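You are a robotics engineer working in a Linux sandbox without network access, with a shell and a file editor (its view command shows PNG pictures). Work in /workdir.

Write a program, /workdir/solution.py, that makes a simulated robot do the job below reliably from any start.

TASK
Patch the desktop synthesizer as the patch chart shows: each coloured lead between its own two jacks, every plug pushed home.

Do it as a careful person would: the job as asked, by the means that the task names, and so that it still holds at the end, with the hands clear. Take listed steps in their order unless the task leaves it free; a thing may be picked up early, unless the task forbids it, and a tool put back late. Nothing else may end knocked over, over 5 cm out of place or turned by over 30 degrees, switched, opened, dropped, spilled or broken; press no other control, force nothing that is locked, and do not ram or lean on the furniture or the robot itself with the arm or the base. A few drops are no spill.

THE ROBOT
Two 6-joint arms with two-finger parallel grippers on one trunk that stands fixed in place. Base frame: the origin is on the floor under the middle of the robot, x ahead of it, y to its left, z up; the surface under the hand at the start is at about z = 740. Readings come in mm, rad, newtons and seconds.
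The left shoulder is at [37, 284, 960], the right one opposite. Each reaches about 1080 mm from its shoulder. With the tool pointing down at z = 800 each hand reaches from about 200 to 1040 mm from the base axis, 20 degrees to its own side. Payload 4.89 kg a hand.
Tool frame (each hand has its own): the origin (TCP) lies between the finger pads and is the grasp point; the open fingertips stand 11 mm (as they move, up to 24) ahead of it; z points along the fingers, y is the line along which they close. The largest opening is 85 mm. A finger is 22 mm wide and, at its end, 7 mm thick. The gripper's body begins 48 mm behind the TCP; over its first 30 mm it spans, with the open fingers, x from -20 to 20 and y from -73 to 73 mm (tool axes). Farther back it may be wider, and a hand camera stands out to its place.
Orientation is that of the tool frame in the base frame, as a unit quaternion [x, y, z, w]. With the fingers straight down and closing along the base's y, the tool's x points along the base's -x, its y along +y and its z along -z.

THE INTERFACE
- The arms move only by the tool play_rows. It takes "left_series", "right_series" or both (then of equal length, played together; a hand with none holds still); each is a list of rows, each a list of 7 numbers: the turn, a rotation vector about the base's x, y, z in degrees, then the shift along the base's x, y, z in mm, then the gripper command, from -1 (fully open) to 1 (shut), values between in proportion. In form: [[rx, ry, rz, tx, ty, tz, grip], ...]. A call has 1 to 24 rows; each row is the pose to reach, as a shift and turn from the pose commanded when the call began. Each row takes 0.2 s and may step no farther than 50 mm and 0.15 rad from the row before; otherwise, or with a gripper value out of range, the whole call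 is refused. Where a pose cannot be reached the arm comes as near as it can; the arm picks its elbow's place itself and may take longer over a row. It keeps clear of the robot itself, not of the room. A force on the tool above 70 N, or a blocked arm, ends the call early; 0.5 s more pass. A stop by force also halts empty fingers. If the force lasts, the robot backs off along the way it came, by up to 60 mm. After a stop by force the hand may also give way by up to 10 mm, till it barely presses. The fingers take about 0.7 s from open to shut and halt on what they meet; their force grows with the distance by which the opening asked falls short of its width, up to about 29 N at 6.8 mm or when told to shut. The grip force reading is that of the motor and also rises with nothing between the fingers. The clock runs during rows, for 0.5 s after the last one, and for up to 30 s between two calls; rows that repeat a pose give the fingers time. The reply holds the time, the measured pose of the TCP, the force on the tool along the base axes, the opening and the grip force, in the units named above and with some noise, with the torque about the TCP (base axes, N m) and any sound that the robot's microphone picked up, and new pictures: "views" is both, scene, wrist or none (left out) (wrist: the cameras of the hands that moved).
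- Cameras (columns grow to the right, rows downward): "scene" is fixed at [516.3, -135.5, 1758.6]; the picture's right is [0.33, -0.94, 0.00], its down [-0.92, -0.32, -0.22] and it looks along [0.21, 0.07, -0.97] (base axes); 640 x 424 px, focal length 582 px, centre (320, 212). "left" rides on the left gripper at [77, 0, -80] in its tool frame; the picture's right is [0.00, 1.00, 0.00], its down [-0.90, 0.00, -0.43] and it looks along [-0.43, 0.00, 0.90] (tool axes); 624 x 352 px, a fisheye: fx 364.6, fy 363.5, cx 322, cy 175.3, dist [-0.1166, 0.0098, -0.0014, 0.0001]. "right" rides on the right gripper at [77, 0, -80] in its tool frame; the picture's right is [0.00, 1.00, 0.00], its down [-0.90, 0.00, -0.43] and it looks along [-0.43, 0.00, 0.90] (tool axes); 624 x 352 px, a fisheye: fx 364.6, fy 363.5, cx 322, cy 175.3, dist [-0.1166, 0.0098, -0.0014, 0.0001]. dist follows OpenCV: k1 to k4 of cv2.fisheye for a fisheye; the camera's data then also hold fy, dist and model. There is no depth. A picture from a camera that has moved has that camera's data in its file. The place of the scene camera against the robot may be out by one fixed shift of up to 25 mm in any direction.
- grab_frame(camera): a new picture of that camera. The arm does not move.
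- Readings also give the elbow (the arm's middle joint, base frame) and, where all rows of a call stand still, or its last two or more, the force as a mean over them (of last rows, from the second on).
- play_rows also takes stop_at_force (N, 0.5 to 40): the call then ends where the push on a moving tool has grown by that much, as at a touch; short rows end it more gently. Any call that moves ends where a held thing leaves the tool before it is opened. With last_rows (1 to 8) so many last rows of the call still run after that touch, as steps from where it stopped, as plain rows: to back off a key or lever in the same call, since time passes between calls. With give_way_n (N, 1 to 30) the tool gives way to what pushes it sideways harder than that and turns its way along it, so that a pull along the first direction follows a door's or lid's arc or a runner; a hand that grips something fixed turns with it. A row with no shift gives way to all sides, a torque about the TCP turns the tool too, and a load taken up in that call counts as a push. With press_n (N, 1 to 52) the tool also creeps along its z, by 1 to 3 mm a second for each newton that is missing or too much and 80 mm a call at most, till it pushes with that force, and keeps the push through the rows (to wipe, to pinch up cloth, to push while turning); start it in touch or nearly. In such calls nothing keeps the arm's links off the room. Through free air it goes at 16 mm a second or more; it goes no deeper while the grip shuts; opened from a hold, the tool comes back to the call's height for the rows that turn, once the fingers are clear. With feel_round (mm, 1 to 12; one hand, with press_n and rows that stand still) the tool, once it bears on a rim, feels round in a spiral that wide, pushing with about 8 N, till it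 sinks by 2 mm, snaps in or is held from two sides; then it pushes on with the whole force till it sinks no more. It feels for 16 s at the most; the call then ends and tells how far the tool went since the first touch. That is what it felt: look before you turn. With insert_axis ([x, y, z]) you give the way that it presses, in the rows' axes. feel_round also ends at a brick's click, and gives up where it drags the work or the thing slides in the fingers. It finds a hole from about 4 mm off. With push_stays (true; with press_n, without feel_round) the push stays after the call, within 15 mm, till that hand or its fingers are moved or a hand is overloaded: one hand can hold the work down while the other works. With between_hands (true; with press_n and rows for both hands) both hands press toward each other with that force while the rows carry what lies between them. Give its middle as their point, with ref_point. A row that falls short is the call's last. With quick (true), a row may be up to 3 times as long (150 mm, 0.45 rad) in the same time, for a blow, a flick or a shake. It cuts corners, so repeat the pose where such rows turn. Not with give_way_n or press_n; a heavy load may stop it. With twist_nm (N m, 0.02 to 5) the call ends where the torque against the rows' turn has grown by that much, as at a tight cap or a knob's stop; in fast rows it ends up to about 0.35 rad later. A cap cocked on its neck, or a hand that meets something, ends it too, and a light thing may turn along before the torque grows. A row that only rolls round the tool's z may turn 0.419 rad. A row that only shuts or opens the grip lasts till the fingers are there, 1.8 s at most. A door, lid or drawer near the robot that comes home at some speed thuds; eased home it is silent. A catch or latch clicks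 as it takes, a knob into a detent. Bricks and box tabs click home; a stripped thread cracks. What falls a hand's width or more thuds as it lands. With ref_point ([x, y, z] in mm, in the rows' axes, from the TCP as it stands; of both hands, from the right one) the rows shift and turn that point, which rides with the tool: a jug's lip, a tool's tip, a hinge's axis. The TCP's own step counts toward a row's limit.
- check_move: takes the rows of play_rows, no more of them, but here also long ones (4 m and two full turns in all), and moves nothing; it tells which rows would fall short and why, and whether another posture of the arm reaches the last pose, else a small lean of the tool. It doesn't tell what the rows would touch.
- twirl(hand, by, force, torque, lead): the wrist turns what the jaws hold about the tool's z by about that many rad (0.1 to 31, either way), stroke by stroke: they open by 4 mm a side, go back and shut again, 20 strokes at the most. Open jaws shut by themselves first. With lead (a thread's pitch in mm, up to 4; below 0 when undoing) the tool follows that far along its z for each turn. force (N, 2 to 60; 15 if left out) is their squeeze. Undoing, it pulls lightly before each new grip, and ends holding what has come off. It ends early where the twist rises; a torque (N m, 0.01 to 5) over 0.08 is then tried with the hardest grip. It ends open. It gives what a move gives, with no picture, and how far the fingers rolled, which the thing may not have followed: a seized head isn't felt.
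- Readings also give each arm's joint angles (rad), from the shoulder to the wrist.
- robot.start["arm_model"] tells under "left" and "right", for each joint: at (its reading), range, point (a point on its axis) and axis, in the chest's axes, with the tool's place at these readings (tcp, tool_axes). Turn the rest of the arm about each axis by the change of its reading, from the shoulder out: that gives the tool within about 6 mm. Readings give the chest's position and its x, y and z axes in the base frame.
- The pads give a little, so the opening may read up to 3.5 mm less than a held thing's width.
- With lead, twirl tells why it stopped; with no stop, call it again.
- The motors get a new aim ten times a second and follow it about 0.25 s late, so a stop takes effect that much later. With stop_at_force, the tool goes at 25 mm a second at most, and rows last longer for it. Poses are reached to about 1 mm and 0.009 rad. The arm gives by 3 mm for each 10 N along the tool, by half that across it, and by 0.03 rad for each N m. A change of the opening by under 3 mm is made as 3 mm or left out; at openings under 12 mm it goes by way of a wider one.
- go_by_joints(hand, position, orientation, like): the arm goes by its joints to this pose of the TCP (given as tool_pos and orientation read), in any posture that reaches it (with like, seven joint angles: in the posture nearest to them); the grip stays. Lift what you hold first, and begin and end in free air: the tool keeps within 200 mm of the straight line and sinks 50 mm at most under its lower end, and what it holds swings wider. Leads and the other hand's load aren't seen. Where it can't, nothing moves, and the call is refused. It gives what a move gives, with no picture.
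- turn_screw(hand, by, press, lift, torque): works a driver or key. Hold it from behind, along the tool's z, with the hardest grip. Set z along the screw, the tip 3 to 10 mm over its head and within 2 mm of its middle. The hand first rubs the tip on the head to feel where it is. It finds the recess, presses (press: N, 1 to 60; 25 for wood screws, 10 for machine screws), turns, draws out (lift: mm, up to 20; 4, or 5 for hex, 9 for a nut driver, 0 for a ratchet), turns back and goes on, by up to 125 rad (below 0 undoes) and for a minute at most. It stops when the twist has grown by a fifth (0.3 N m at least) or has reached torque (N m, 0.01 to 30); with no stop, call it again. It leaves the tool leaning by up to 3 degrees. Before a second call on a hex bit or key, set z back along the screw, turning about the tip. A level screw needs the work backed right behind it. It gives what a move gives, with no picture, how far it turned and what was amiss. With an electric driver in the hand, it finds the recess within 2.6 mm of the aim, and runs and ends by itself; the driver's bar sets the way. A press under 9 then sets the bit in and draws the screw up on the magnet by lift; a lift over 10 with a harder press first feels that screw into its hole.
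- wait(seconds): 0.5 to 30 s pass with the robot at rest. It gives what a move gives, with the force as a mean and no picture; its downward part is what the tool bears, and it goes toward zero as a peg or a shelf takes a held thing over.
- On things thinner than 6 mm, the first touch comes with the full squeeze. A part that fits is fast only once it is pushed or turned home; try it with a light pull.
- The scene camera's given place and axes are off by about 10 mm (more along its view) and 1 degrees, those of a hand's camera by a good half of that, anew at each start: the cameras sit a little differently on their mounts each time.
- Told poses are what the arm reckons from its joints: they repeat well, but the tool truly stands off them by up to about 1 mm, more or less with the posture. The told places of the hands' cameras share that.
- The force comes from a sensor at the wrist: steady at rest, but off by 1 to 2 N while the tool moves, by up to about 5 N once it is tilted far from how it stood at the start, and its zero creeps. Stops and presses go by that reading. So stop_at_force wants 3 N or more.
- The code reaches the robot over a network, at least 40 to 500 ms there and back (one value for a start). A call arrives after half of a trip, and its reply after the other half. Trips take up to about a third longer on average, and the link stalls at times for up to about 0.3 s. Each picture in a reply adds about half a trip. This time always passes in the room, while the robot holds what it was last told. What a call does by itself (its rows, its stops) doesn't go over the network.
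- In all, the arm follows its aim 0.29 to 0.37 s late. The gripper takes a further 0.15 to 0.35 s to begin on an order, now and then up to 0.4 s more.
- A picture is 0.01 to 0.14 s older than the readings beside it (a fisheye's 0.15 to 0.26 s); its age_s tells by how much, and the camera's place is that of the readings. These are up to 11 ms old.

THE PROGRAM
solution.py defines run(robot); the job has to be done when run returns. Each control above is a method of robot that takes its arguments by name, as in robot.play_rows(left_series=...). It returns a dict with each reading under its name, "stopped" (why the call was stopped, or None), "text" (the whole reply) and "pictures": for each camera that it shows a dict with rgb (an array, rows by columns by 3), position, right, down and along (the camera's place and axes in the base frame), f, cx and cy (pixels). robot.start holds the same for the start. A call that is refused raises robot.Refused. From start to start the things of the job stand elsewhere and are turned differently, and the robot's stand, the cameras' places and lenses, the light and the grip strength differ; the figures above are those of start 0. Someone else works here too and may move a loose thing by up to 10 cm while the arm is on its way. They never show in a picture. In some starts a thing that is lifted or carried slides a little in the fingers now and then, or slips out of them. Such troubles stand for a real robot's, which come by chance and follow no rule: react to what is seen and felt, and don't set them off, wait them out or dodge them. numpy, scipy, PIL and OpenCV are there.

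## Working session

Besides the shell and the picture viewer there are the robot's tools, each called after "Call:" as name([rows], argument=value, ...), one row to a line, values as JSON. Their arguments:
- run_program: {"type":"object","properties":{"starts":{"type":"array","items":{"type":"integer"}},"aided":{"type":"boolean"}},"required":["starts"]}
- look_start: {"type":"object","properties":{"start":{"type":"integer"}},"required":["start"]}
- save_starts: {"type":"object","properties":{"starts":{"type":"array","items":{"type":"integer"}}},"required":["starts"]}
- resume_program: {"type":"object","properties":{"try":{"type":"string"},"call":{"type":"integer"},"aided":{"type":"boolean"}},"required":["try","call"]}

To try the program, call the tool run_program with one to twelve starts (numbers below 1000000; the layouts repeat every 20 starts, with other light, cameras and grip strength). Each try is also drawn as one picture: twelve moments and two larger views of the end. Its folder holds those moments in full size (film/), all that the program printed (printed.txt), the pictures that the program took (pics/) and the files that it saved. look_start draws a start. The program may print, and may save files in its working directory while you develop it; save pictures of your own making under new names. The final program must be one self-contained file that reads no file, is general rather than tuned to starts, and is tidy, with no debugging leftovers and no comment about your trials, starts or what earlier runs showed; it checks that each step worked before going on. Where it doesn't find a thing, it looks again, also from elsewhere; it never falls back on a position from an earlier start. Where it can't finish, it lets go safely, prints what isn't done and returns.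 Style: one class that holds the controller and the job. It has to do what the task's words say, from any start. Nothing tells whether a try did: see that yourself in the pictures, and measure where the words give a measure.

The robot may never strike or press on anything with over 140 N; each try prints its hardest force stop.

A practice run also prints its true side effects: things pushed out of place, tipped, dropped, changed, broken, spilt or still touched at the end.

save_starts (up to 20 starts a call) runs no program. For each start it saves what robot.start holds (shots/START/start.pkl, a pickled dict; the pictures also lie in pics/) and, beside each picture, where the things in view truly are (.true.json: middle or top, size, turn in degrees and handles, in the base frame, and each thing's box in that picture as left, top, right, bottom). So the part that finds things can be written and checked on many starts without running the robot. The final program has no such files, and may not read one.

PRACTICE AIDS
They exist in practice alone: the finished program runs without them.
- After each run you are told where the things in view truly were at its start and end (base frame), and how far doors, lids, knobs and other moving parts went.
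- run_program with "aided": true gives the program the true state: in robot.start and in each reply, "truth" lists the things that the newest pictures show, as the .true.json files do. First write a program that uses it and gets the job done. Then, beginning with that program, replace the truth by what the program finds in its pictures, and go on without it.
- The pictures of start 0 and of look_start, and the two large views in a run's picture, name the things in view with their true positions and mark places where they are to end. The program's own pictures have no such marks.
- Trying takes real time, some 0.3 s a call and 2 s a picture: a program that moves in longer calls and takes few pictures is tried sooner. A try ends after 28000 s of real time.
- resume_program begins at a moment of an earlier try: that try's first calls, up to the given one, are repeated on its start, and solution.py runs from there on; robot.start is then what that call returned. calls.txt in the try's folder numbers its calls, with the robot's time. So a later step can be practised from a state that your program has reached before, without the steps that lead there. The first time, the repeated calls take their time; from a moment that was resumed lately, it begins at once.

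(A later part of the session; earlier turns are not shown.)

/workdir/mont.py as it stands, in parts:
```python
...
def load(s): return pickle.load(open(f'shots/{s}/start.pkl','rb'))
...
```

```bash
cd /workdir; grep -h -o '{"name": "desktop synthesizer"[^}]*}' shots/*/pics/*scene.true.json; python3 - <<'E'
import json
for s in (15,16,19):
    for t in json.load(open(f'/workdir/shots/{s}/pics/000_scene.true.json'))['things']:
        if 'plug' not in t['name'] and 'lead' not in t['name']: print(s,t)
E
cat > lib.py <<'E'
import numpy as np, pickle, cv2, os
from scipy.spatial.transform import Rotation as Rot
DOWN=np.diag([-1.,1,-1])
def rv(v): return Rot.from_rotvec(v).as_matrix()
def Rz(d): return rv([0,0,np.radians(d)])
def Ry(d): return rv([0,np.radians(d),0])
def Rx(d): return rv([np.radians(d),0,0])
def unit(v): v=np.asarray(v,float); return v/np.linalg.norm(v)
class Dev:
    def __init__(s,robot):
        s.r=robot; s.last=robot.start; s.grip={h:1-2*min(robot.start[h+'_opening'],85)/85 for h in ('left','right')}; s.log=[]
    def pose(s,h):
        return np.array(s.last[h+'_tool_pos'],float),Rot.from_quat(s.last[h+'_orientation']).as_matrix()
    def keep(s,rep,tag=''):
        s.last={**s.last,**rep}
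        s.log.append((tag,rep))
        return rep
    def move(s,h,p=None,R=None,grip=None,step=40,astep=0.13,tag='',hold=0,**kw):
        p0,R0=s.pose(h)
        p=p0 if p is None else np.array(p,float); R=R0 if R is None else R
        if grip is not None: s.grip[h]=grip
        d=p-p0; w=Rot.from_matrix(R@R0.T).as_rotvec()
        n=int(max(1,np.ceil(np.linalg.norm(d)/step),np.ceil(np.linalg.norm(w)/astep)))
        done=0
        while done<n:
            m=min(24-hold,n-done)
            rows=[[*np.degrees(w*(i+1)/n),*(d*(i+1)/n),s.grip[h]] for i in range(m)]
            done+=m
            k=dict(kw)
            if done<n: k.pop('views',None)
            else: rows+=[rows[-1]]*hold
            rep=s.keep(s.r.play_rows(**{h+'_series':[[float(x) for x in r] for r in rows]},**k),tag)
            if rep['stopped']:
                print('STOPPED',tag,rep['stopped']); break
        p1,R1=s.pose(h)
        print(tag,h,'t',rep['clock'],'pos',p1,'err',np.round(p1-p,1),np.round(np.degrees(Rot.from_matrix(R1@R.T).as_rotvec()),2),'F',rep[h+'_contact_force'],'open',rep[h+'_opening'],rep[h+'_grip_force'],'q',rep[h+'_joint angles'])
        return rep
    def snap(s,c,tag=''):
        return s.keep(s.r.grab_frame(camera=c),tag)
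    def save(s,name='log.pkl'):
        pickle.dump(s.log,open(name,'wb'))
E
cat > solution.py <<'E'
import sys,os
sys.path.insert(0,'/workdir')
from lib import *
def run(robot):
    print(os.getcwd())
    d=Dev(robot)
    print(robot.start.get('truth'))
    d.move('left',[560,330,1080],tag='park')
    r=d.move('right',[720,-140,950],views='wrist',hold=2,tag='a')
    print(r['text']); print(r.keys())
    d.move('right',[700,-140,880],views='wrist',hold=2,tag='b')
    d.move('right',[700,-220,860],views='wrist',hold=2,tag='c')
    d.move('right',[700,-60,860],views='wrist',hold=2,tag='d')
    d.move('right',[700,-140,880],Rz(45)@DOWN,views='wrist',hold=2,tag='e')
    d.move('right',[700,-140,880],Rz(-45)@DOWN,views='wrist',hold=2,tag='f')
    d.move('right',[680,-140,860],Ry(-35)@DOWN,views='wrist',hold=2,tag='g')
    d.move('right',[680,-372,850],Rz(20)@Ry(45)@DOWN,views='wrist',hold=2,tag='h')
    d.move('right',[665,-354,790],Rz(20)@Ry(45)@DOWN,views='both',hold=2,tag='i')
    d.move('right',[665,-354,900],Rz(20)@Ry(45)@DOWN,tag='j')
    d.save()
E
```

```text
{"name": "desktop synthesizer", "centre": [737.0, -147.0, 772.0], "size": [324.0, 180.0, 64.0], "yaw": -93.0, "tilt": 0, "foot_top_z": [740.0, 804.0], "box": [214, 167, 423, 297]}
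{"name": "desktop synthesizer", "centre": [744.0, -105.0, 772.0], "size": [324.0, 180.0, 64.0], "yaw": -95.0, "tilt": 0, "foot_top_z": [740.0, 804.0], "box": [227, 165, 439, 292]}
{"name": "desktop synthesizer", "centre": [712.0, -7.0, 772.0], "size": [324.0, 180.0, 64.0], "yaw": -97.0, "tilt": 0, "foot_top_z": [740.0, 804.0], "box": [212, 221, 432, 322]}
{"name": "desktop synthesizer", "centre": [799.0, -95.0, 772.0], "size": [324.0, 180.0, 64.0], "yaw": -104.0, "tilt": 0, "foot_top_z": [740.0, 804.0], "box": [212, 163, 426, 308]}
15 {'name': 'desktop synthesizer', 'centre': [737.0, -147.0, 772.0], 'size': [324.0, 180.0, 64.0], 'yaw': -93.0, 'tilt': 0, 'foot_top_z': [740.0, 804.0], 'box': [214, 167, 423, 297]}
16 {'name': 'desktop synthesizer', 'centre': [744.0, -105.0, 772.0], 'size': [324.0, 180.0, 64.0], 'yaw': -95.0, 'tilt': 0, 'foot_top_z': [740.0, 804.0], 'box': [227, 165, 439, 292]}
19 {'name': 'desktop synthesizer', 'centre': [799.0, -95.0, 772.0], 'size': [324.0, 180.0, 64.0], 'yaw': -104.0, 'tilt': 0, 'foot_top_z': [740.0, 804.0], 'box': [212, 163, 426, 308]}
```

Call:
run_program(starts=[0], aided=true)

```text
start 0: the program ran to its end; ended at 27 s after 11 calls; force stops 0; side effects: none; picture: runs/003_start0/film.png
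truly, at the start (base frame, mm): red synth lead middle [783.0, -330.0, 742.0]; red mini plug middle [665.0, -354.0, 746.0], turned 111.0 degrees; red mini plug middle [680.0, -391.0, 746.0], turned 111.0 degrees; blue synth lead middle [722.0, 114.0, 742.0]; blue mini plug middle [607.0, 131.0, 746.0], turned 82.0 degrees; blue mini plug middle [602.0, 91.0, 746.0], turned 82.0 degrees; yellow synth lead middle [836.0, -480.0, 742.0]; yellow mini plug middle [725.0, -435.0, 746.0], turned 77.0 degrees; yellow mini plug middle [716.0, -474.0, 746.0], turned 77.0 degrees; green synth lead middle [800.0, 68.0, 742.0]; green mini plug middle [681.0, 86.0, 746.0], turned 91.0 degrees; green mini plug middle [682.0, 46.0, 746.0], turned 91.0 degrees; white synth lead middle [726.0, 255.0, 742.0]; white mini plug middle [607.0, 248.0, 746.0], turned 103.0 degrees; white mini plug middle [616.0, 209.0, 746.0], turned 103.0 degrees; valve middle [611.0, 370.0, 791.0], turned -90.0 degrees
truly, at the end (base frame, mm): red synth lead middle [783.0, -330.0, 742.0]; red mini plug middle [665.0, -354.0, 746.0], turned 111.0 degrees; red mini plug middle [680.0, -391.0, 746.0], turned 111.0 degrees; blue synth lead middle [722.0, 114.0, 742.0]; blue mini plug middle [607.0, 131.0, 746.0], turned 82.0 degrees; blue mini plug middle [602.0, 91.0, 746.0], turned 82.0 degrees; yellow synth lead middle [836.0, -480.0, 742.0]; yellow mini plug middle [725.0, -435.0, 746.0], turned 77.0 degrees; yellow mini plug middle [716.0, -474.0, 746.0], turned 77.0 degrees; green synth lead middle [800.0, 68.0, 742.0]; green mini plug middle [681.0, 86.0, 746.0], turned 91.0 degrees; green mini plug middle [682.0, 46.0, 746.0], turned 91.0 degrees; white synth lead middle [726.0, 255.0, 742.0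]; white mini plug middle [607.0, 248.0, 746.0], turned 103.0 degrees; white mini plug middle [616.0, 209.0, 746.0], turned 103.0 degrees; desktop synthesizer middle [735.0, -156.0, 772.0], turned -86.0 degrees
 1.571, -0.087]
left_elbow: [64.0, 413.3, 1384.9]
right_tool_pos: [719.8, -140.3, 949.9]
right_orientation: [0.0, 1.0, 0.0, 0.001]
right_contact_force: [0.4, 0.0, 0.1]
right_mean force: [0.61, 0.25, -0.24]
right_ft_torque: [-0.02, 0.04, 0.0]
right_opening: 85.1
right_grip_force: 0.1
right_joint angles: [0.213, 0.578, 0.0, 1.316, 1.895, 1.571, 0.213]
right_elbow: [285.1, -364.0, 1316.0]
right joints allow a turn about the tool's z of: [2.793, -3.142]
chest position: [-0.0, 0.0, 960.0]
chest axes: [[1.0, 0.0001, 0.0], [-0.0001, 1.0, 0.0], [0.0, 0.0, 1.0]]
dict_keys(['stopped', 'text', 'clock', 'left_tool_pos', 'left_orientation', 'left_contact_force', 'left_mean force', 'left_ft_torque', 'left_opening', 'left_grip_force', 'left_joint angles', 'left_elbow', 'right_tool_pos', 'right_orientation', 'right_contact_force', 'right_mean force', 'right_ft_torque', 'right_opening', 'right_grip_force', 'right_joint angles', 'right_elbow', "right joints allow a turn about the tool's z of", 'chest position', 'chest axes', 'truth', 'pictures'])
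b right t 5.8 pos [ 700.  -139.6  880.4] err [0.  0.4 0.4] [0. 0. 0.] F [0.4, -0.5, 0.5] open 85.1 0.1 q [0.22, 0.604, 0.0, 1.466, 2.072, 1.571, 0.22]
c right t 7.7 pos [ 700.2 -220.5  860.1] err [ 0.2 -0.5  0.1] [0. 0. 0.] F [0.7, 0.1, 0.3] open 85.1 0.0 q [0.101, 0.571, 0.0, 1.583, 2.155, 1.571, 0.099]
d right t 10.0 pos [700.  -59.3 859.9] err [ 0.   0.7 -0.1] [0. 0. 0.] F [0.2, -0.1, 0.0] open 85.1 0.1 q [0.33, 0.703, 0.0, 1.351, 2.056, 1.571, 0.328]
e right t 12.8 pos [ 700.3 -140.6  880. ] err [ 0.3 -0.6  0. ] [-0.04  0.11  0.18] F [0.1, 0.2, 0.1] open 85.1 0.1 q [0.22, 0.606, 0.0, 1.464, 2.068, 1.573, -0.569]
f right t 16.7 pos [ 700.1 -139.7  879.9] err [ 0.1  0.3 -0.1] [ 0.19  0.17 -0.13] F [-0.1, 0.3, -0.2] open 85.1 0.1 q [0.22, 0.606, 0.0, 1.463, 2.066, 1.569, 1.005]
g right t 19.7 pos [ 679.4 -139.7  859.6] err [-0.6  0.3 -0.4] [-0.04 -0.38 -0.25] F [-1.8, -2.4, -2.0] open 85.1 0.1 q [0.286, 0.565, 0.0, 1.953, 3.115, 1.738, 0.241]
h right t 23.4 pos [ 680.  -372.   850.3] err [0.  0.  0.3] [0.07 0.02 0.04] F [2.2, 1.5, -0.8] open 85.1 0.0 q [-0.037, 0.906, 0.0, 1.011, 1.168, 1.838, -0.281]
i right t 25.1 pos [ 661.4 -354.7  798.1] err [-3.6 -0.7  8.1] [2.   0.81 1.07] F [-12.0, -2.7, 27.8] open 86.4 1.3 q [-0.017, 0.929, 0.0, 1.114, 1.285, 1.815, -0.304]
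j right t 26.8 pos [ 669.1 -354.   891.5] err [ 4.1  0.  -8.5] [-1.88 -0.89 -1.1 ] F [1.2, 1.1, -0.8] open 85.1 0.0 q [-0.009, 0.845, 0.0, 1.012, 1.112, 1.833, -0.22]
```

```bash
cd /workdir; ls -R runs/003_start0; cat runs/003_start0/calls.txt; head -c 1500 runs/003_start0/printed.txt; cat > mt.py <<'E'
import cv2,numpy as np,sys,glob
def mont(files,out,cols=2,scale=1.0):
    ims=[]
    for f in files:
        im=cv2.imread(f) if isinstance(f,str) else f
        if im.shape[:2]!=(352,624): im=cv2.resize(im,(624,352),interpolation=cv2.INTER_AREA)
        if scale!=1: im=cv2.resize(im,None,fx=scale,fy=scale,interpolation=cv2.INTER_AREA if scale<1 else cv2.INTER_CUBIC)
        if isinstance(f,str): cv2.putText(im,f.split('/')[-1][:-4],(3,14),0,0.5,(0,255,255),1)
        ims.append(im)
    while len(ims)%cols: ims.append(ims[0]*0)
    cv2.imwrite(out,np.vstack([np.hstack(ims[i:i+cols]) for i in range(0,len(ims),cols)]))
if __name__=='__main__':
    mont(sys.argv[4:],sys.argv[1],int(sys.argv[2]),float(sys.argv[3]))
E
python3 mt.py tmp/a.png 2 1 runs/003_start0/pics/*.png
```

```text
runs/003_start0:
calls.txt
film
film.png
log.pkl
pics
printed.txt
solution.py

runs/003_start0/film:
00_0s.png
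01_0s.png
02_6s.png
03_6s.png
04_13s.png
05_13s.png
06_20s.png
07_20s.png
08_25s.png
09_25s.png
10_27s.png
11_27s.png

runs/003_start0/pics:
000_left.json
000_left.png
000_right.json
000_right.png
000_scene.json
000_scene.png
002_right.json
002_right.png
003_right.json
003_right.png
005_right.json
005_right.png
006_right.json
006_right.png
007_right.json
007_right.png
009_right.json
009_right.png
010_right.json
010_right.png
012_right.json
012_right.png
013_right.json
013_right.png
013_scene.json
013_scene.png
1 1.6 s play_rows
2 4.0 s play_rows
3 5.8 s play_rows
4 7.7 s play_rows
5 10.0 s play_rows
6 12.8 s play_rows
7 16.7 s play_rows
8 19.7 s play_rows
9 23.4 s play_rows
10 25.1 s play_rows
11 26.8 s play_rows
/workdir/runs/003_start0
[{'name': 'red synth lead', 'centre': [783.0, -330.0, 742.0], 'corners': [[687.0, -346.0, 746.0], [701.0, -383.0, 746.0], [861.0, -315.0, 742.0], [851.0, -288.0, 742.0]], 'top_z': 746.0}, {'name': 'red mini plug', 'centre': [665.0, -354.0, 746.0], 'size': [12.0, 12.0, 48.0], 'yaw': 111.0, 'tilt': 90, 'foot_top_z': [740.0, 752.0]}, {'name': 'red mini plug', 'centre': [680.0, -391.0, 746.0], 'size': [12.0, 12.0, 48.0], 'yaw': 111.0, 'tilt': 90, 'foot_top_z': [740.0, 752.0]}, {'name': 'blue synth lead', 'centre': [722.0, 114.0, 742.0], 'corners': [[630.0, 128.0, 746.0], [625.0, 88.0, 746.0], [807.0, 108.0, 742.0], [803.0, 133.0, 742.0]], 'top_z': 746.0}, {'name': 'blue mini plug', 'centre': [607.0, 131.0, 746.0], 'size': [12.0, 12.0, 48.0], 'yaw': 82.0, 'tilt': 90, 'foot_top_z': [740.0, 752.0]}, {'name': 'blue mini plug', 'centre': [602.0, 91.0, 746.0], 'size': [12.0, 12.0, 48.0], 'yaw': 82.0, 'tilt': 90, 'foot_top_z': [740.0, 752.0]}, {'name': 'yellow synth lead', 'centre': [836.0, -480.0, 742.0], 'corners': [[739.0, -479.0, 746.0], [910.0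, -513.0, 742.0], [915.0, -484.0, 742.0], [747.0, -440.0, 746.0]], 'top_z': 746.0}, {'name': 'yellow mini plug', 'centre': [725.0, -435.0, 746.0], 'size': [12.0, 12.0, 48.0], 'yaw': 77.0, 'tilt': 90, 'foot_top_z': [740.0, 752.0]}, {'name': 'yellow mini plug', 'centre': [716.0, -474.0, 746.0], 'size': [12.0, 12.0, 48.0], 'yaw': 77.0, 'tilt': 90, 'foot_top_z': [740.0, 752.0]}, {'name': 'green synth lead', 'centre': [800.
```

View /workdir/tmp/a.png

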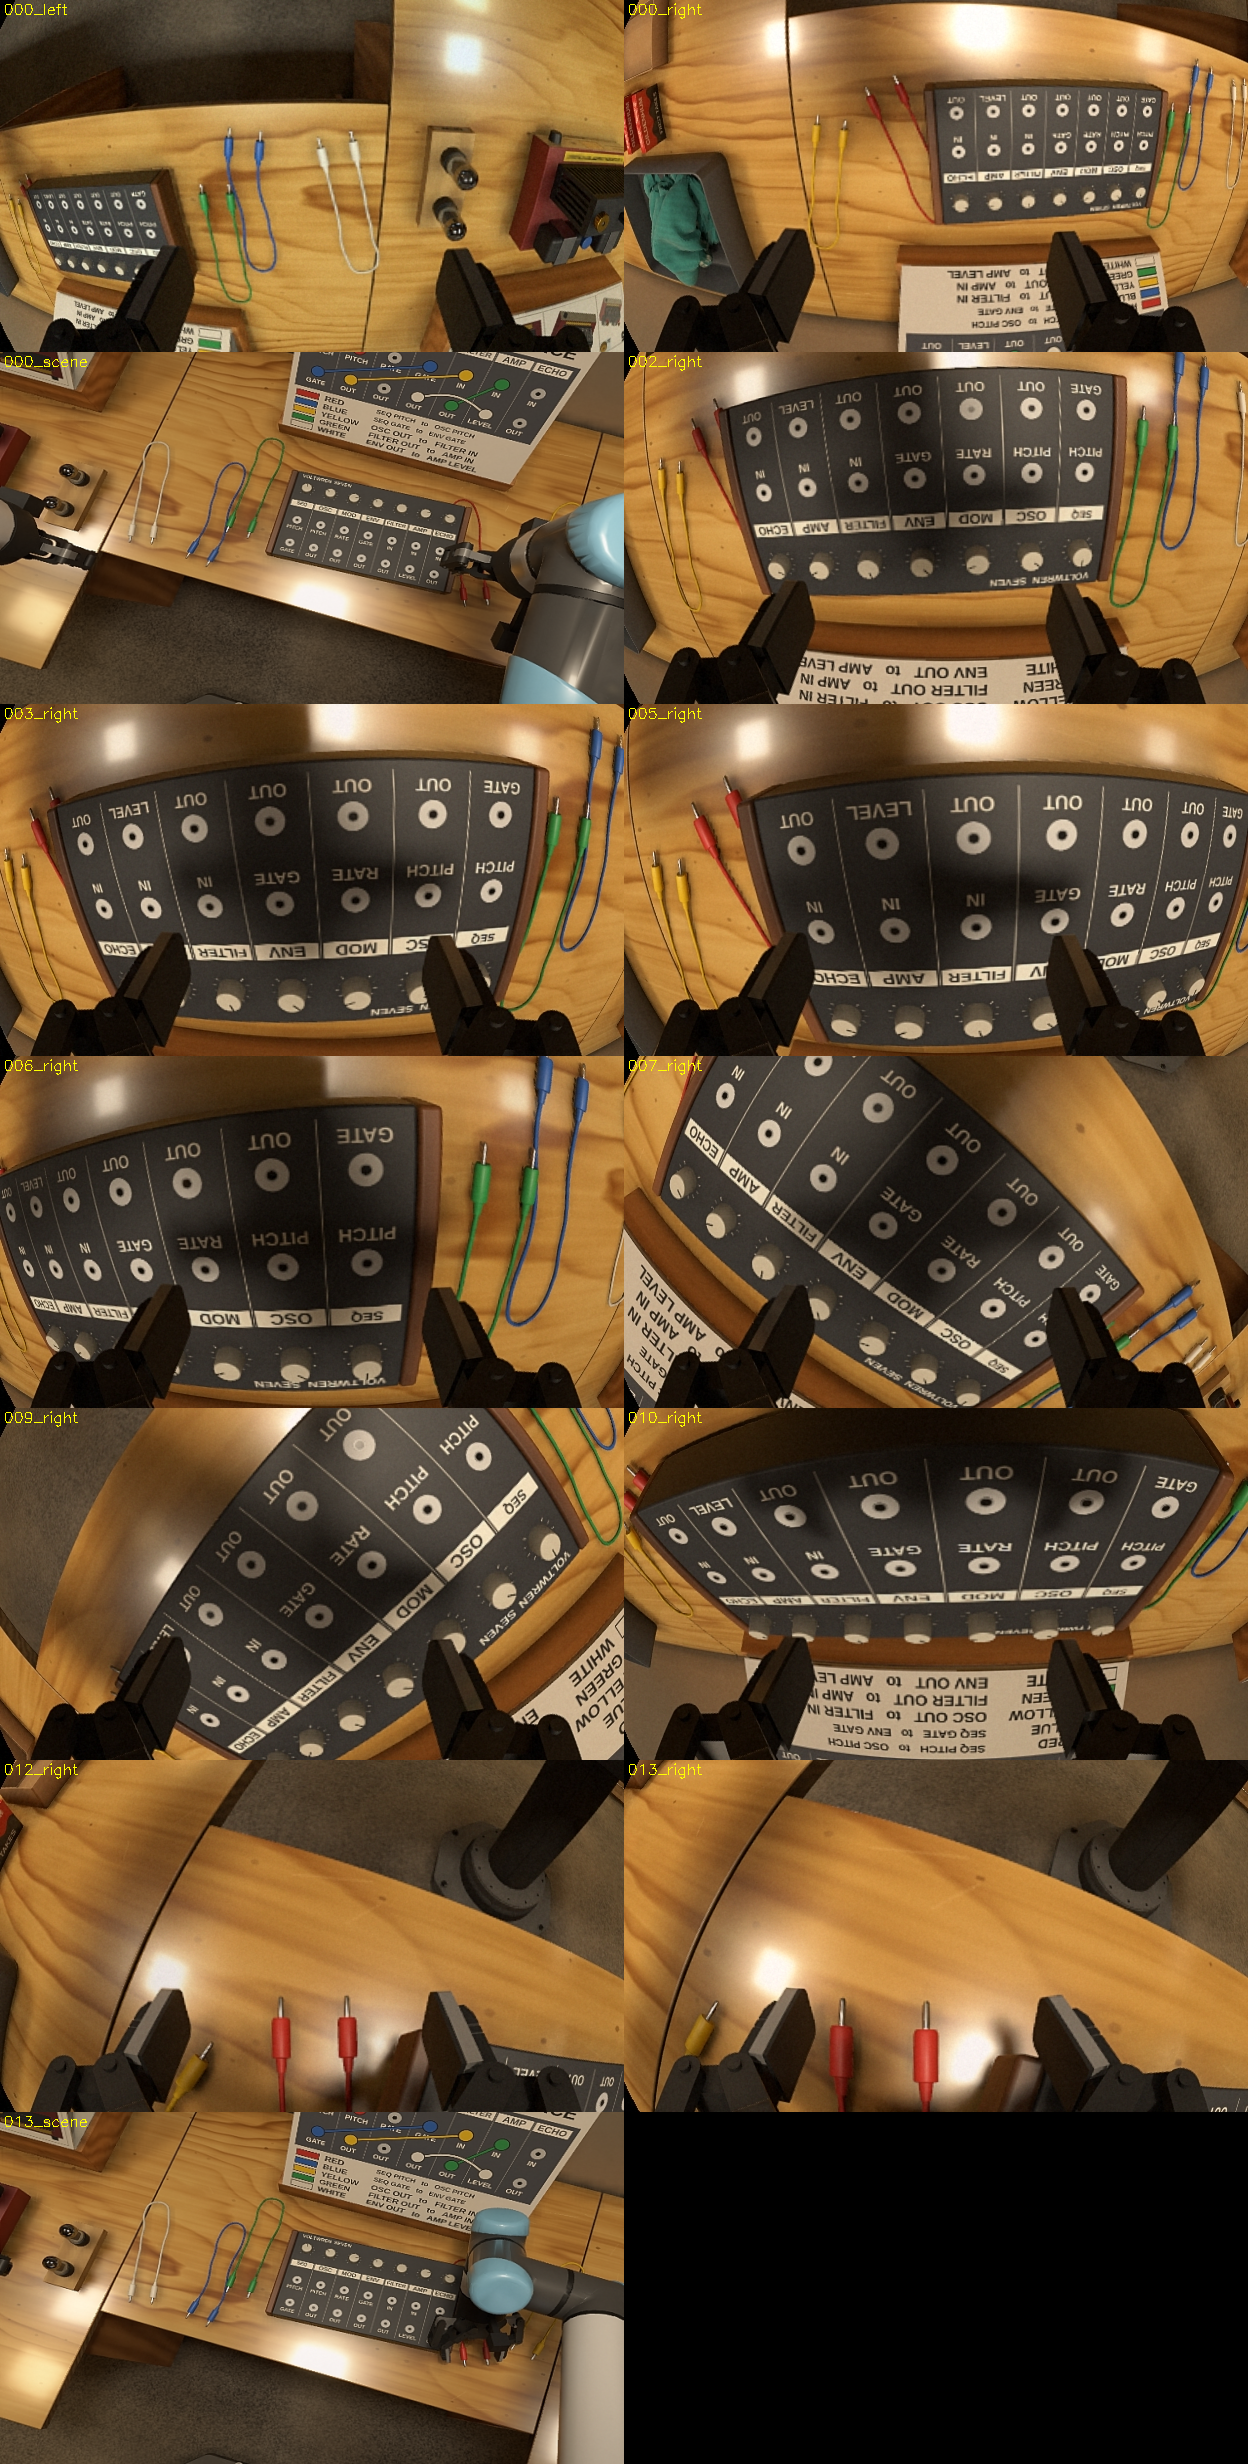

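```bash
cd /workdir; cat > cam.py <<'E'
import numpy as np, cv2, json
class Cam:
    def __init__(s,p):
        s.rgb=p.get('rgb'); s.pos=np.array(p['position'],float)
        M=np.array([p['right'],p['down'],p['along']],float).T
        u,_,vt=np.linalg.svd(M); s.R=u@vt
        s.f=np.array([p['f'],p.get('fy',p['f'])]); s.c=np.array([p['cx'],p['cy']])
        s.k=np.array(p['dist']) if p.get('model')=='fisheye' else None
    def project(s,P):
        q=(np.asarray(P,float)-s.pos)@s.R
        if s.k is None: return q[...,:2]/q[...,2:]*s.f+s.c
        r=np.maximum(np.hypot(q[...,0],q[...,1]),1e-9); t=np.arctan2(r,q[...,2]); t2=t*t
        d=t*(1+t2*(s.k[0]+t2*(s.k[1]+t2*(s.k[2]+t2*s.k[3]))))
        return q[...,:2]*(d/r)[...,None]*s.f+s.c
    def ray(s,px):
        m=(np.asarray(px,float)-s.c)/s.f
        if s.k is None: v=np.concatenate([m,np.ones_like(m[...,:1])],-1)
        else:
            d=np.maximum(np.linalg.norm(m,axis=-1),1e-9); t=d.copy()
            for _ in range(12):
                t2=t*t
                t=t-(t*(1+t2*(s.k[0]+t2*(s.k[1]+t2*(s.k[2]+t2*s.k[3]))))-d)/(1+t2*(3*s.k[0]+t2*(5*s.k[1]+t2*(7*s.k[2]+t2*9*s.k[3]))))
            v=np.concatenate([m*(np.sin(t)/d)[...,None],np.cos(t)[...,None]],-1)
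        v=v/np.linalg.norm(v,axis=-1,keepdims=True)
        return v@s.R.T
    def onplane(s,px,z):
        v=s.ray(px); return s.pos+v*((z-s.pos[2])/v[...,2])[...,None]
    def ortho(s,x0,x1,y0,y1,z,res=1.0):
        X,Y=np.meshgrid(np.arange(x1,x0,-res),np.arange(y1,y0,-res),indexing='ij')
        px=s.project(np.stack([X,Y,np.full_like(X,z,dtype=float)],-1)).astype(np.float32)
        return cv2.remap(s.rgb,px[...,0],px[...,1],cv2.INTER_CUBIC)
def loadcam(f):
    p=json.load(open(f[:-4]+'.json')); p['rgb']=cv2.imread(f)[:,:,::-1].copy(); return Cam(p)
E
cat > t1.py <<'E'
from cam import *
import glob
c=loadcam('runs/003_start0/pics/013_right.png')
a=cv2.resize(c.rgb[220:352,180:360,::-1],None,fx=5,fy=5,interpolation=cv2.INTER_CUBIC)
c2=loadcam('runs/003_start0/pics/005_right.png')
b=cv2.resize(c2.rgb[110:242,310:490,::-1],None,fx=5,fy=5,interpolation=cv2.INTER_CUBIC)
o=c.ortho(620,730,-420,-330,746,0.15)[:,:,::-1]
o2=c2.ortho(620,860,-340,20,790,0.4)[:,:,::-1]
cv2.imwrite('tmp/a.png',np.vstack([a,b])); cv2.imwrite('tmp/b.png',o); cv2.imwrite('tmp/c.png',o2)
E
python3 t1.py
```

```text
(no output)
```

View /workdir/tmp/a.png

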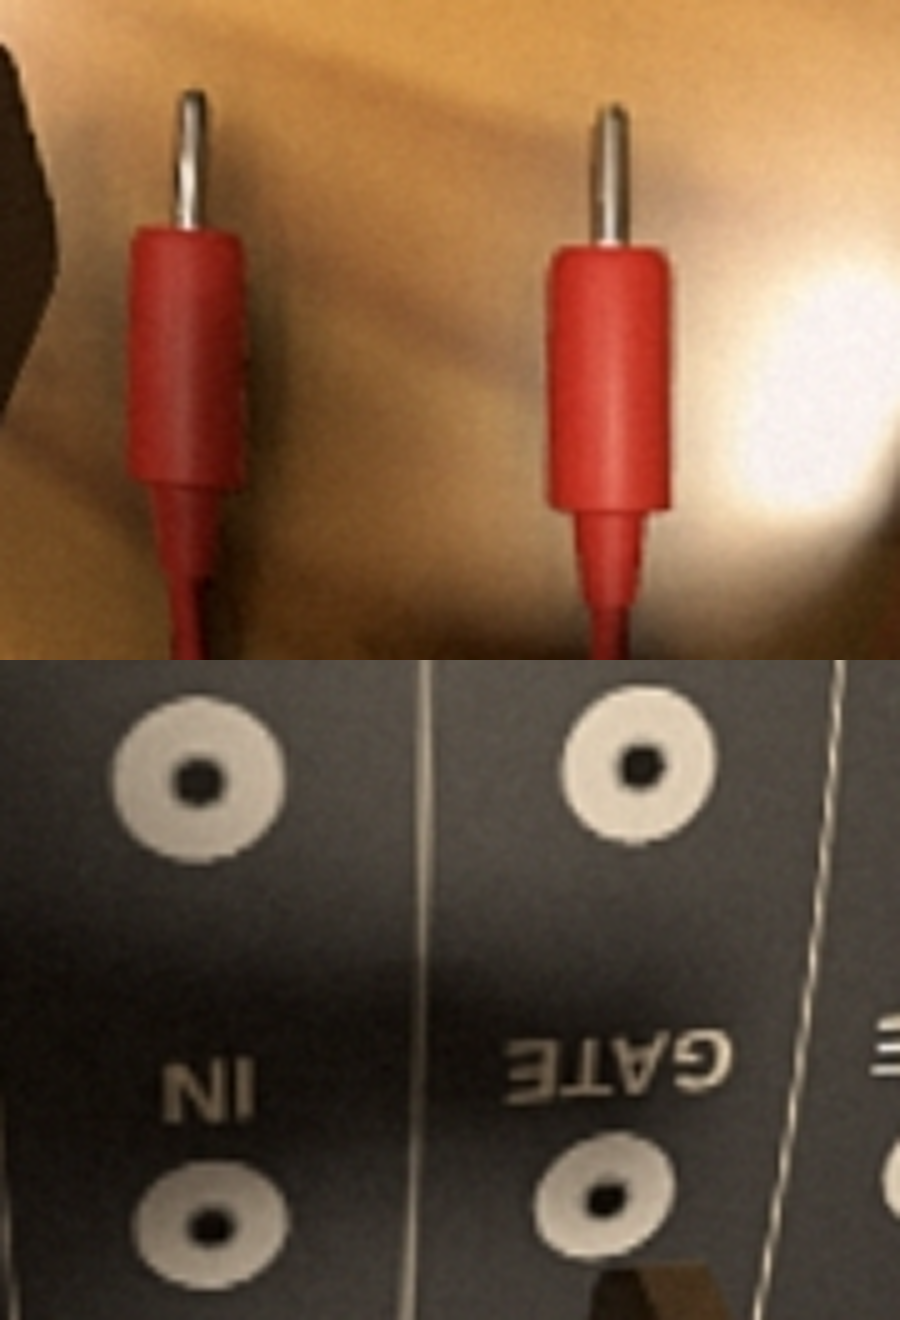

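View /workdir/tmp/b.png

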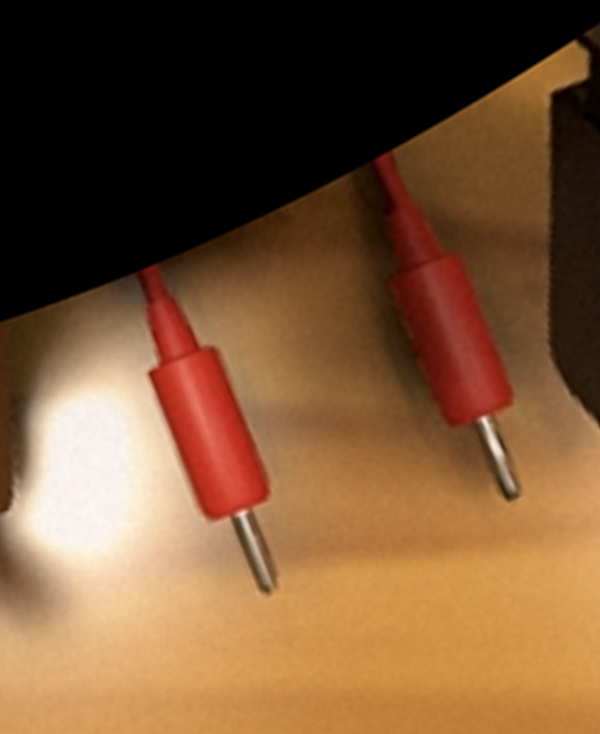

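View /workdir/tmp/c.png

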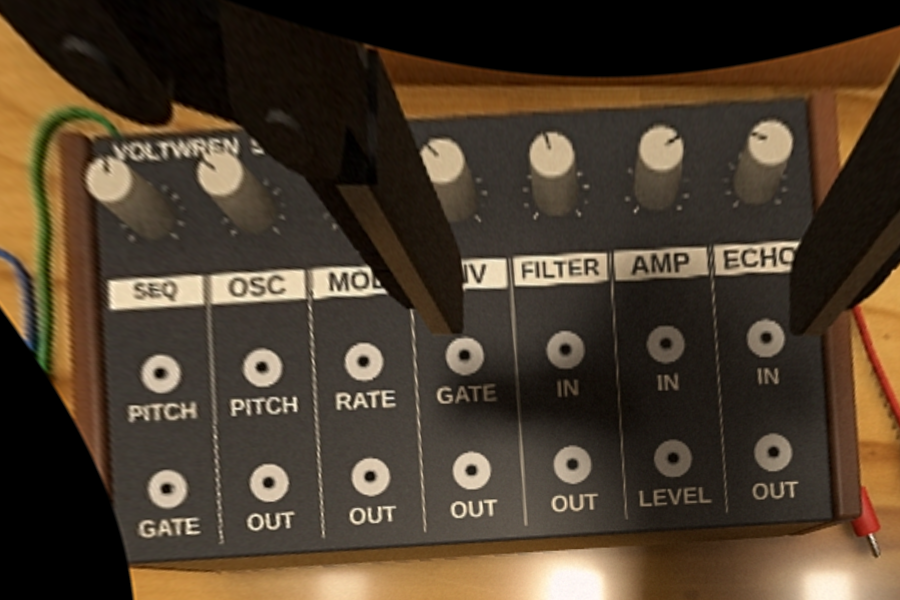

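```bash
cd /workdir; cat > t2.py <<'E'
from cam import *
from lib import *
import pickle
from scipy.optimize import least_squares
log=pickle.load(open('runs/003_start0/log.pkl','rb'))
def ringT(res,R=8.0,r=2.2,S=11):
    n=int(S/res); g=np.hypot(*np.meshgrid(*[np.arange(-n,n+1)*res]*2))
    return (np.clip((R-g)/res+.5,0,1)*np.clip((g-r)/res+.5,0,1)).astype(np.float32)
def rings(c,z,box,res=0.5):
    x0,x1,y0,y1=box
    g=c.ortho(*box,z,res).astype(np.float32).mean(2); g=np.log(g+10)
    T=ringT(res); m=cv2.matchTemplate(g,T,cv2.TM_CCOEFF_NORMED); n=T.shape[0]//2
    pk=(m==cv2.dilate(m,np.ones((21,21))))&(m>0.75); pk[[0,-1]]=0; pk[:,[0,-1]]=0
    out=[]
    for i,j in zip(*np.nonzero(pk)):
        di=(m[i-1,j]-m[i+1,j])/(2*(m[i-1,j]+m[i+1,j]-2*m[i,j])); dj=(m[i,j-1]-m[i,j+1])/(2*(m[i,j-1]+m[i,j+1]-2*m[i,j]))
        out.append([x1-(i+di+n)*res,y1-(j+dj+n)*res,z,m[i,j]])
    return np.array(out)
obs=[]
def grid(p):
    x,y,z,a,pc,pr=p[:6]
    return np.array([[x,y,z]+Rz(a)@[-r*pr,-(c-3)*pc,0] for c in range(7) for r in range(2)])
p0=[716,-158,785,4,42,48]
for tag,rep in log:
    if 'right' in rep.get('pictures',{}) and tag in 'abcdefg':
        c=Cam(rep['pictures']['right']); o=rings(c,785,(620,860,-340,20))
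        G=grid(p0)
        k=0
        for q in o:
            dd=np.linalg.norm(G-q[:3],axis=1)
            if dd.min()<12: obs.append((tag,c,dd.argmin(),c.project(q[:3]))); k+=1
        print(tag,len(o),k,np.round(o[:,3],2))
        Rt=Rot.from_quat(rep['right_orientation']).as_matrix()
        print('   cam in tool',np.round(Rt.T@(c.pos-rep['right_tool_pos']),2),np.round(np.degrees(Rot.from_matrix(Rt.T@c.R).as_rotvec()),2))
import copy
def res(p,free=True):
    G=grid(p); r=[]
    for tag,c,k,px in obs:
        c2=copy.copy(c); c2.pos=c.pos+c.R@p[6:9]; c2.R=c.R@rv(np.radians(p[9:12]))
        if len(p)>12: c2.f=c.f*(1+p[12]); c2.c=c.c+p[13:15]
        r.append(c2.project(G[k])-px)
    return np.concatenate(r)
for n in (6,9):
    s=least_squares(res,p0+[0]*n)
    cov=np.linalg.inv(s.jac.T@s.jac)*np.mean(s.fun**2)
    print(np.round(s.x,3),np.sqrt(np.mean(s.fun**2))); print(np.round(np.sqrt(np.diag(cov)),3))
    r=s.fun.reshape(-1,2)
    for t in 'abcdefg':
        m=[o[0]==t for o in obs]; print(t,r[m].mean(0).round(2),r[m].std(0).round(2))
E
python3 t2.py
```

```text
a 21 14 [0.78 0.79 0.8  0.8  0.8  0.79 0.78 0.93 0.94 0.94 0.96 0.92 0.91 0.93
 0.97 0.96 0.96 0.96 0.93 0.97 0.96]
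   cam in tool [ 76.94  -0.6  -79.65] [-20.01 -19.86  88.3 ]
b 16 14 [0.76 0.75 0.93 0.94 0.95 0.96 0.92 0.88 0.94 0.93 0.94 0.95 0.98 0.92
 0.95 0.94]
   cam in tool [ 77.24  -0.4  -79.45] [-20.   -19.84  88.3 ]
c 14 14 [0.95 0.97 0.88 0.89 0.95 0.94 0.93 0.93 0.95 0.92 0.94 0.94 0.95 0.93]
   cam in tool [ 76.94  -0.4  -79.25] [-19.99 -19.87  88.32]
d 14 14 [0.94 0.94 0.94 0.94 0.88 0.93 0.95 0.92 0.92 0.94 0.93 0.95 0.94 0.9 ]
   cam in tool [ 77.34  -0.8  -79.35] [-19.99 -19.86  88.3 ]
e 11 10 [0.94 0.94 0.94 0.97 0.91 0.93 0.89 0.95 0.96 0.93 0.96]
   cam in tool [ 77.43   0.09 -79.56] [-20.   -19.97  88.28]
f 12 11 [0.75 0.94 0.94 0.94 0.96 0.87 0.94 0.93 0.96 0.96 0.95 0.9 ]
   cam in tool [ 76.79  -0.51 -79.56] [-20.   -20.06  88.24]
g 14 14 [0.95 0.95 0.96 0.96 0.95 0.95 0.95 0.95 0.95 0.92 0.93 0.93 0.88 0.95]
   cam in tool [ 77.47  -0.4  -79.68] [-20.03 -19.92  88.47]
[ 7.22877e+02 -1.57375e+02  7.90166e+02  3.54700e+00  4.20410e+01
  4.80120e+01  7.00100e+00  2.85700e+00 -5.31200e+00 -2.96000e-01
 -3.13000e-01 -1.35000e-01] 0.14564816398085376
[0.026 0.026 0.049 0.012 0.009 0.023 0.052 0.079 0.051 0.018 0.013 0.01 ]
a [-0.11  0.  ] [0.07 0.11]
b [-0.07 -0.17] [0.06 0.1 ]
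c [0.05 0.1 ] [0.17 0.09]
d [ 0.03 -0.04] [0.12 0.12]
e [0.01 0.08] [0.11 0.09]
f [0.07 0.03] [0.11 0.13]
g [0.04 0.04] [0.11 0.24]
[ 7.22870e+02 -1.57380e+02  7.90194e+02  3.54400e+00  4.20390e+01
  4.79960e+01  7.03100e+00  2.85000e+00 -4.96200e+00 -2.56000e-01
 -4.25000e-01 -1.33000e-01 -2.00000e-03 -6.13000e-01 -2.65000e-01] 0.14014820833006691
[0.025 0.025 0.048 0.012 0.009 0.022 0.062 0.077 0.118 0.029 0.058 0.009
 0.    0.278 0.163]
a [-0.09  0.02] [0.08 0.1 ]
b [-0.06 -0.17] [0.06 0.1 ]
c [0.02 0.09] [0.15 0.08]
d [ 0.03 -0.05] [0.11 0.11]
e [0.01 0.08] [0.09 0.09]
f [0.09 0.02] [0.11 0.13]
g [0.03 0.04] [0.11 0.25]
```

```bash
cd /workdir; cat > solution.py <<'E'
import sys,os
sys.path.insert(0,'/workdir')
from lib import *
def run(robot):
    d=Dev(robot)
    d.move('left',[500,330,1080],tag='park')
    d.move('right',[600,-100,1000],DOWN,grip=1-2*11/85,tag='a')
    # left camera looks along -y
    R=Rx(-(90-25.5))@Rz(-90)@DOWN
    d.move('left',[500,330,1080],Rz(-90)@DOWN,tag='park')
    R=Rx(-64.5)@Rz(-90)@DOWN
    d.move('left',[590,200,1080],R,views='wrist',hold=2,tag='side')
    d.move('right',[600,-100,1000],Rz(90)@DOWN,tag='b',hold=2)
    d.snap('left','front11')
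    d.move('right',grip=1-2*30/85,tag='c',hold=4)
    d.snap('left','front30')
    d.move('right',[600,20,1080],Rz(90)@DOWN,tag='c',hold=2)
    d.snap('left','front30close')
    d.move('right',[600,20,1080],DOWN,grip=1-2*11/85,tag='c',hold=2)
    d.snap('left','side11close')
    d.move('right',[600,-100,1000],DOWN,tag='c',hold=2,views='both')
    d.save()
E
```

```text
(no output)
```

Call:
run_program(starts=[0])

```text
start 0: the program ran to its end; ended at 26 s after 13 calls; force stops 0; side effects: none; picture: runs/004_start0/film.png
truly, at the start (base frame, mm): red synth lead middle [783.0, -330.0, 742.0]; red mini plug middle [665.0, -354.0, 746.0], turned 111.0 degrees; red mini plug middle [680.0, -391.0, 746.0], turned 111.0 degrees; blue synth lead middle [722.0, 114.0, 742.0]; blue mini plug middle [607.0, 131.0, 746.0], turned 82.0 degrees; blue mini plug middle [602.0, 91.0, 746.0], turned 82.0 degrees; yellow synth lead middle [836.0, -480.0, 742.0]; yellow mini plug middle [725.0, -435.0, 746.0], turned 77.0 degrees; yellow mini plug middle [716.0, -474.0, 746.0], turned 77.0 degrees; green synth lead middle [800.0, 68.0, 742.0]; green mini plug middle [681.0, 86.0, 746.0], turned 91.0 degrees; green mini plug middle [682.0, 46.0, 746.0], turned 91.0 degrees; white synth lead middle [726.0, 255.0, 742.0]; white mini plug middle [607.0, 248.0, 746.0], turned 103.0 degrees; white mini plug middle [616.0, 209.0, 746.0], turned 103.0 degrees; valve middle [611.0, 370.0, 791.0], turned -90.0 degrees
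truly, at the end (base frame, mm): red synth lead middle [783.0, -330.0, 742.0]; red mini plug middle [665.0, -354.0, 746.0], turned 111.0 degrees; red mini plug middle [680.0, -391.0, 746.0], turned 111.0 degrees; blue synth lead middle [722.0, 114.0, 742.0]; blue mini plug middle [607.0, 131.0, 746.0], turned 82.0 degrees; blue mini plug middle [602.0, 91.0, 746.0], turned 82.0 degrees; yellow synth lead middle [836.0, -480.0, 742.0]; yellow mini plug middle [725.0, -435.0, 746.0], turned 77.0 degrees; yellow mini plug middle [716.0, -474.0, 746.0], turned 77.0 degrees; green synth lead middle [800.0, 68.0, 742.0]; green mini plug middle [681.0, 86.0, 746.0], turned 91.0 degrees; green mini plug middle [682.0, 46.0, 746.0], turned 91.0 degrees; white synth lead middle [726.0, 255.0, 742.0]; white mini plug middle [607.0, 248.0, 746.0], turned 103.0 degrees; white mini plug middle [616.0, 209.0, 746.0], turned 103.0 degrees; desktop synthesizer middle [735.0, -156.0, 772.0], turned -86.0 degrees
park left t 1.6 pos [ 500.   329.6 1079.9] err [ 0.  -0.4 -0.1] [-0.23 -0.11  0.  ] F [0.2, -0.6, -0.3] open 85.1 0.1 q [-0.103, -0.141, 0.0, 1.862, 1.723, 1.567, -0.103]
a right t 3.8 pos [599.5 -99.3 999.7] err [-0.5  0.7 -0.3] [ 0.   -0.11  0.  ] F [0.3, -0.4, 0.3] open 11.2 0.0 q [0.321, 0.335, 0.0, 1.546, 1.881, 1.571, 0.321]
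park left t 7.2 pos [ 500.1  329.5 1080.4] err [ 0.1 -0.5  0.4] [-0.08  0.08 -0.16] F [0.1, 0.1, 0.4] open 85.1 0.0 q [-0.101, -0.138, 0.0, 1.859, 1.719, 1.569, -1.674]
side left t 10.2 pos [ 590.1  200.4 1079.9] err [ 0.1  0.4 -0.1] [-0.03 -0.12  0.27] F [-0.4, 1.7, -1.3] open 85.1 0.0 q [-0.253, 0.145, 0.0, 1.82, 1.489, 0.506, -2.105]
b right t 14.1 pos [ 599.6  -99.9 1000.4] err [-0.4  0.1  0.4] [-0.16 -0.16 -0.16] F [0.1, -0.6, 0.0] open 11.2 0.0 q [0.321, 0.333, 0.0, 1.546, 1.881, 1.574, -1.248]
c right t 16.7 pos [ 599.6  -99.9 1000.4] err [0. 0. 0.] [0. 0. 0.] F [0.3, -0.3, 0.1] open 30.1 0.1 q [0.321, 0.333, 0.0, 1.546, 1.881, 1.574, -1.248]
c right t 19.0 pos [ 600.7   20.1 1079.8] err [ 0.7  0.1 -0.2] [ 0.16 -0.    0.49] F [0.2, 0.0, 0.1] open 30.1 0.0 q [0.489, 0.469, 0.0, 1.145, 1.616, 1.569, -1.087]
c right t 23.2 pos [ 600.1   19.7 1080.1] err [ 0.1 -0.3  0.1] [ 0.23  0.11 -0.23] F [-0.1, -0.2, -0.2] open 11.2 0.0 q [0.489, 0.468, 0.0, 1.147, 1.614, 1.567, 0.492]
c right t 25.5 pos [ 599.4 -100.1 1000.2] err [-0.6 -0.1  0.2] [-0.23  0.11 -0.23] F [0.2, -0.2, 0.0] open 11.2 0.1 q [0.321, 0.335, 0.0, 1.543, 1.876, 1.574, 0.325]
```

```bash
cd /workdir; cat > t3.py <<'E'
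from cam import *
from lib import *
log=pickle.load(open('runs/004_start0/log.pkl','rb'))
ims=[]
for tag,rep in log:
    if tag in('side','front30','front11','front30close','side11close'):
        c=Cam(rep['pictures']['left'])
        p=np.array(rep['right_tool_pos']); 
        res=0.6
        U,V=np.meshgrid(np.arange(-150,150,res),np.arange(260,-40,-res))
        P=p+np.stack([U,0*U,V],-1)
        px=c.project(P).astype(np.float32)
        im=cv2.remap(c.rgb,px[...,0],px[...,1],cv2.INTER_CUBIC)[:,:,::-1]
        im=(255*(im/255.)**0.5).astype(np.uint8).copy()
        for u in range(-140,141,20):
            for v in range(-20,241,20):
                cv2.circle(im,(int((u+150)/res),int((260-v)/res)),1 if (u or v) else 3,(0,255,0) if u and v%100 else (0,0,255),-1)
        cv2.putText(im,tag,(3,14),0,0.5,(0,255,255),1)
        ims.append(im)
ims.append(ims[0]*0)
cv2.imwrite('tmp/a.png',np.vstack([np.hstack(ims[:3]),np.hstack(ims[3:])]))
E
python3 t3.py
```

```text
Traceback (most recent call last):
  File "/workdir/t3.py", line 8, in <module>
    p=np.array(rep['right_tool_pos']);
               ~~~^^^^^^^^^^^^^^^^^^
KeyError: 'right_tool_pos'
```

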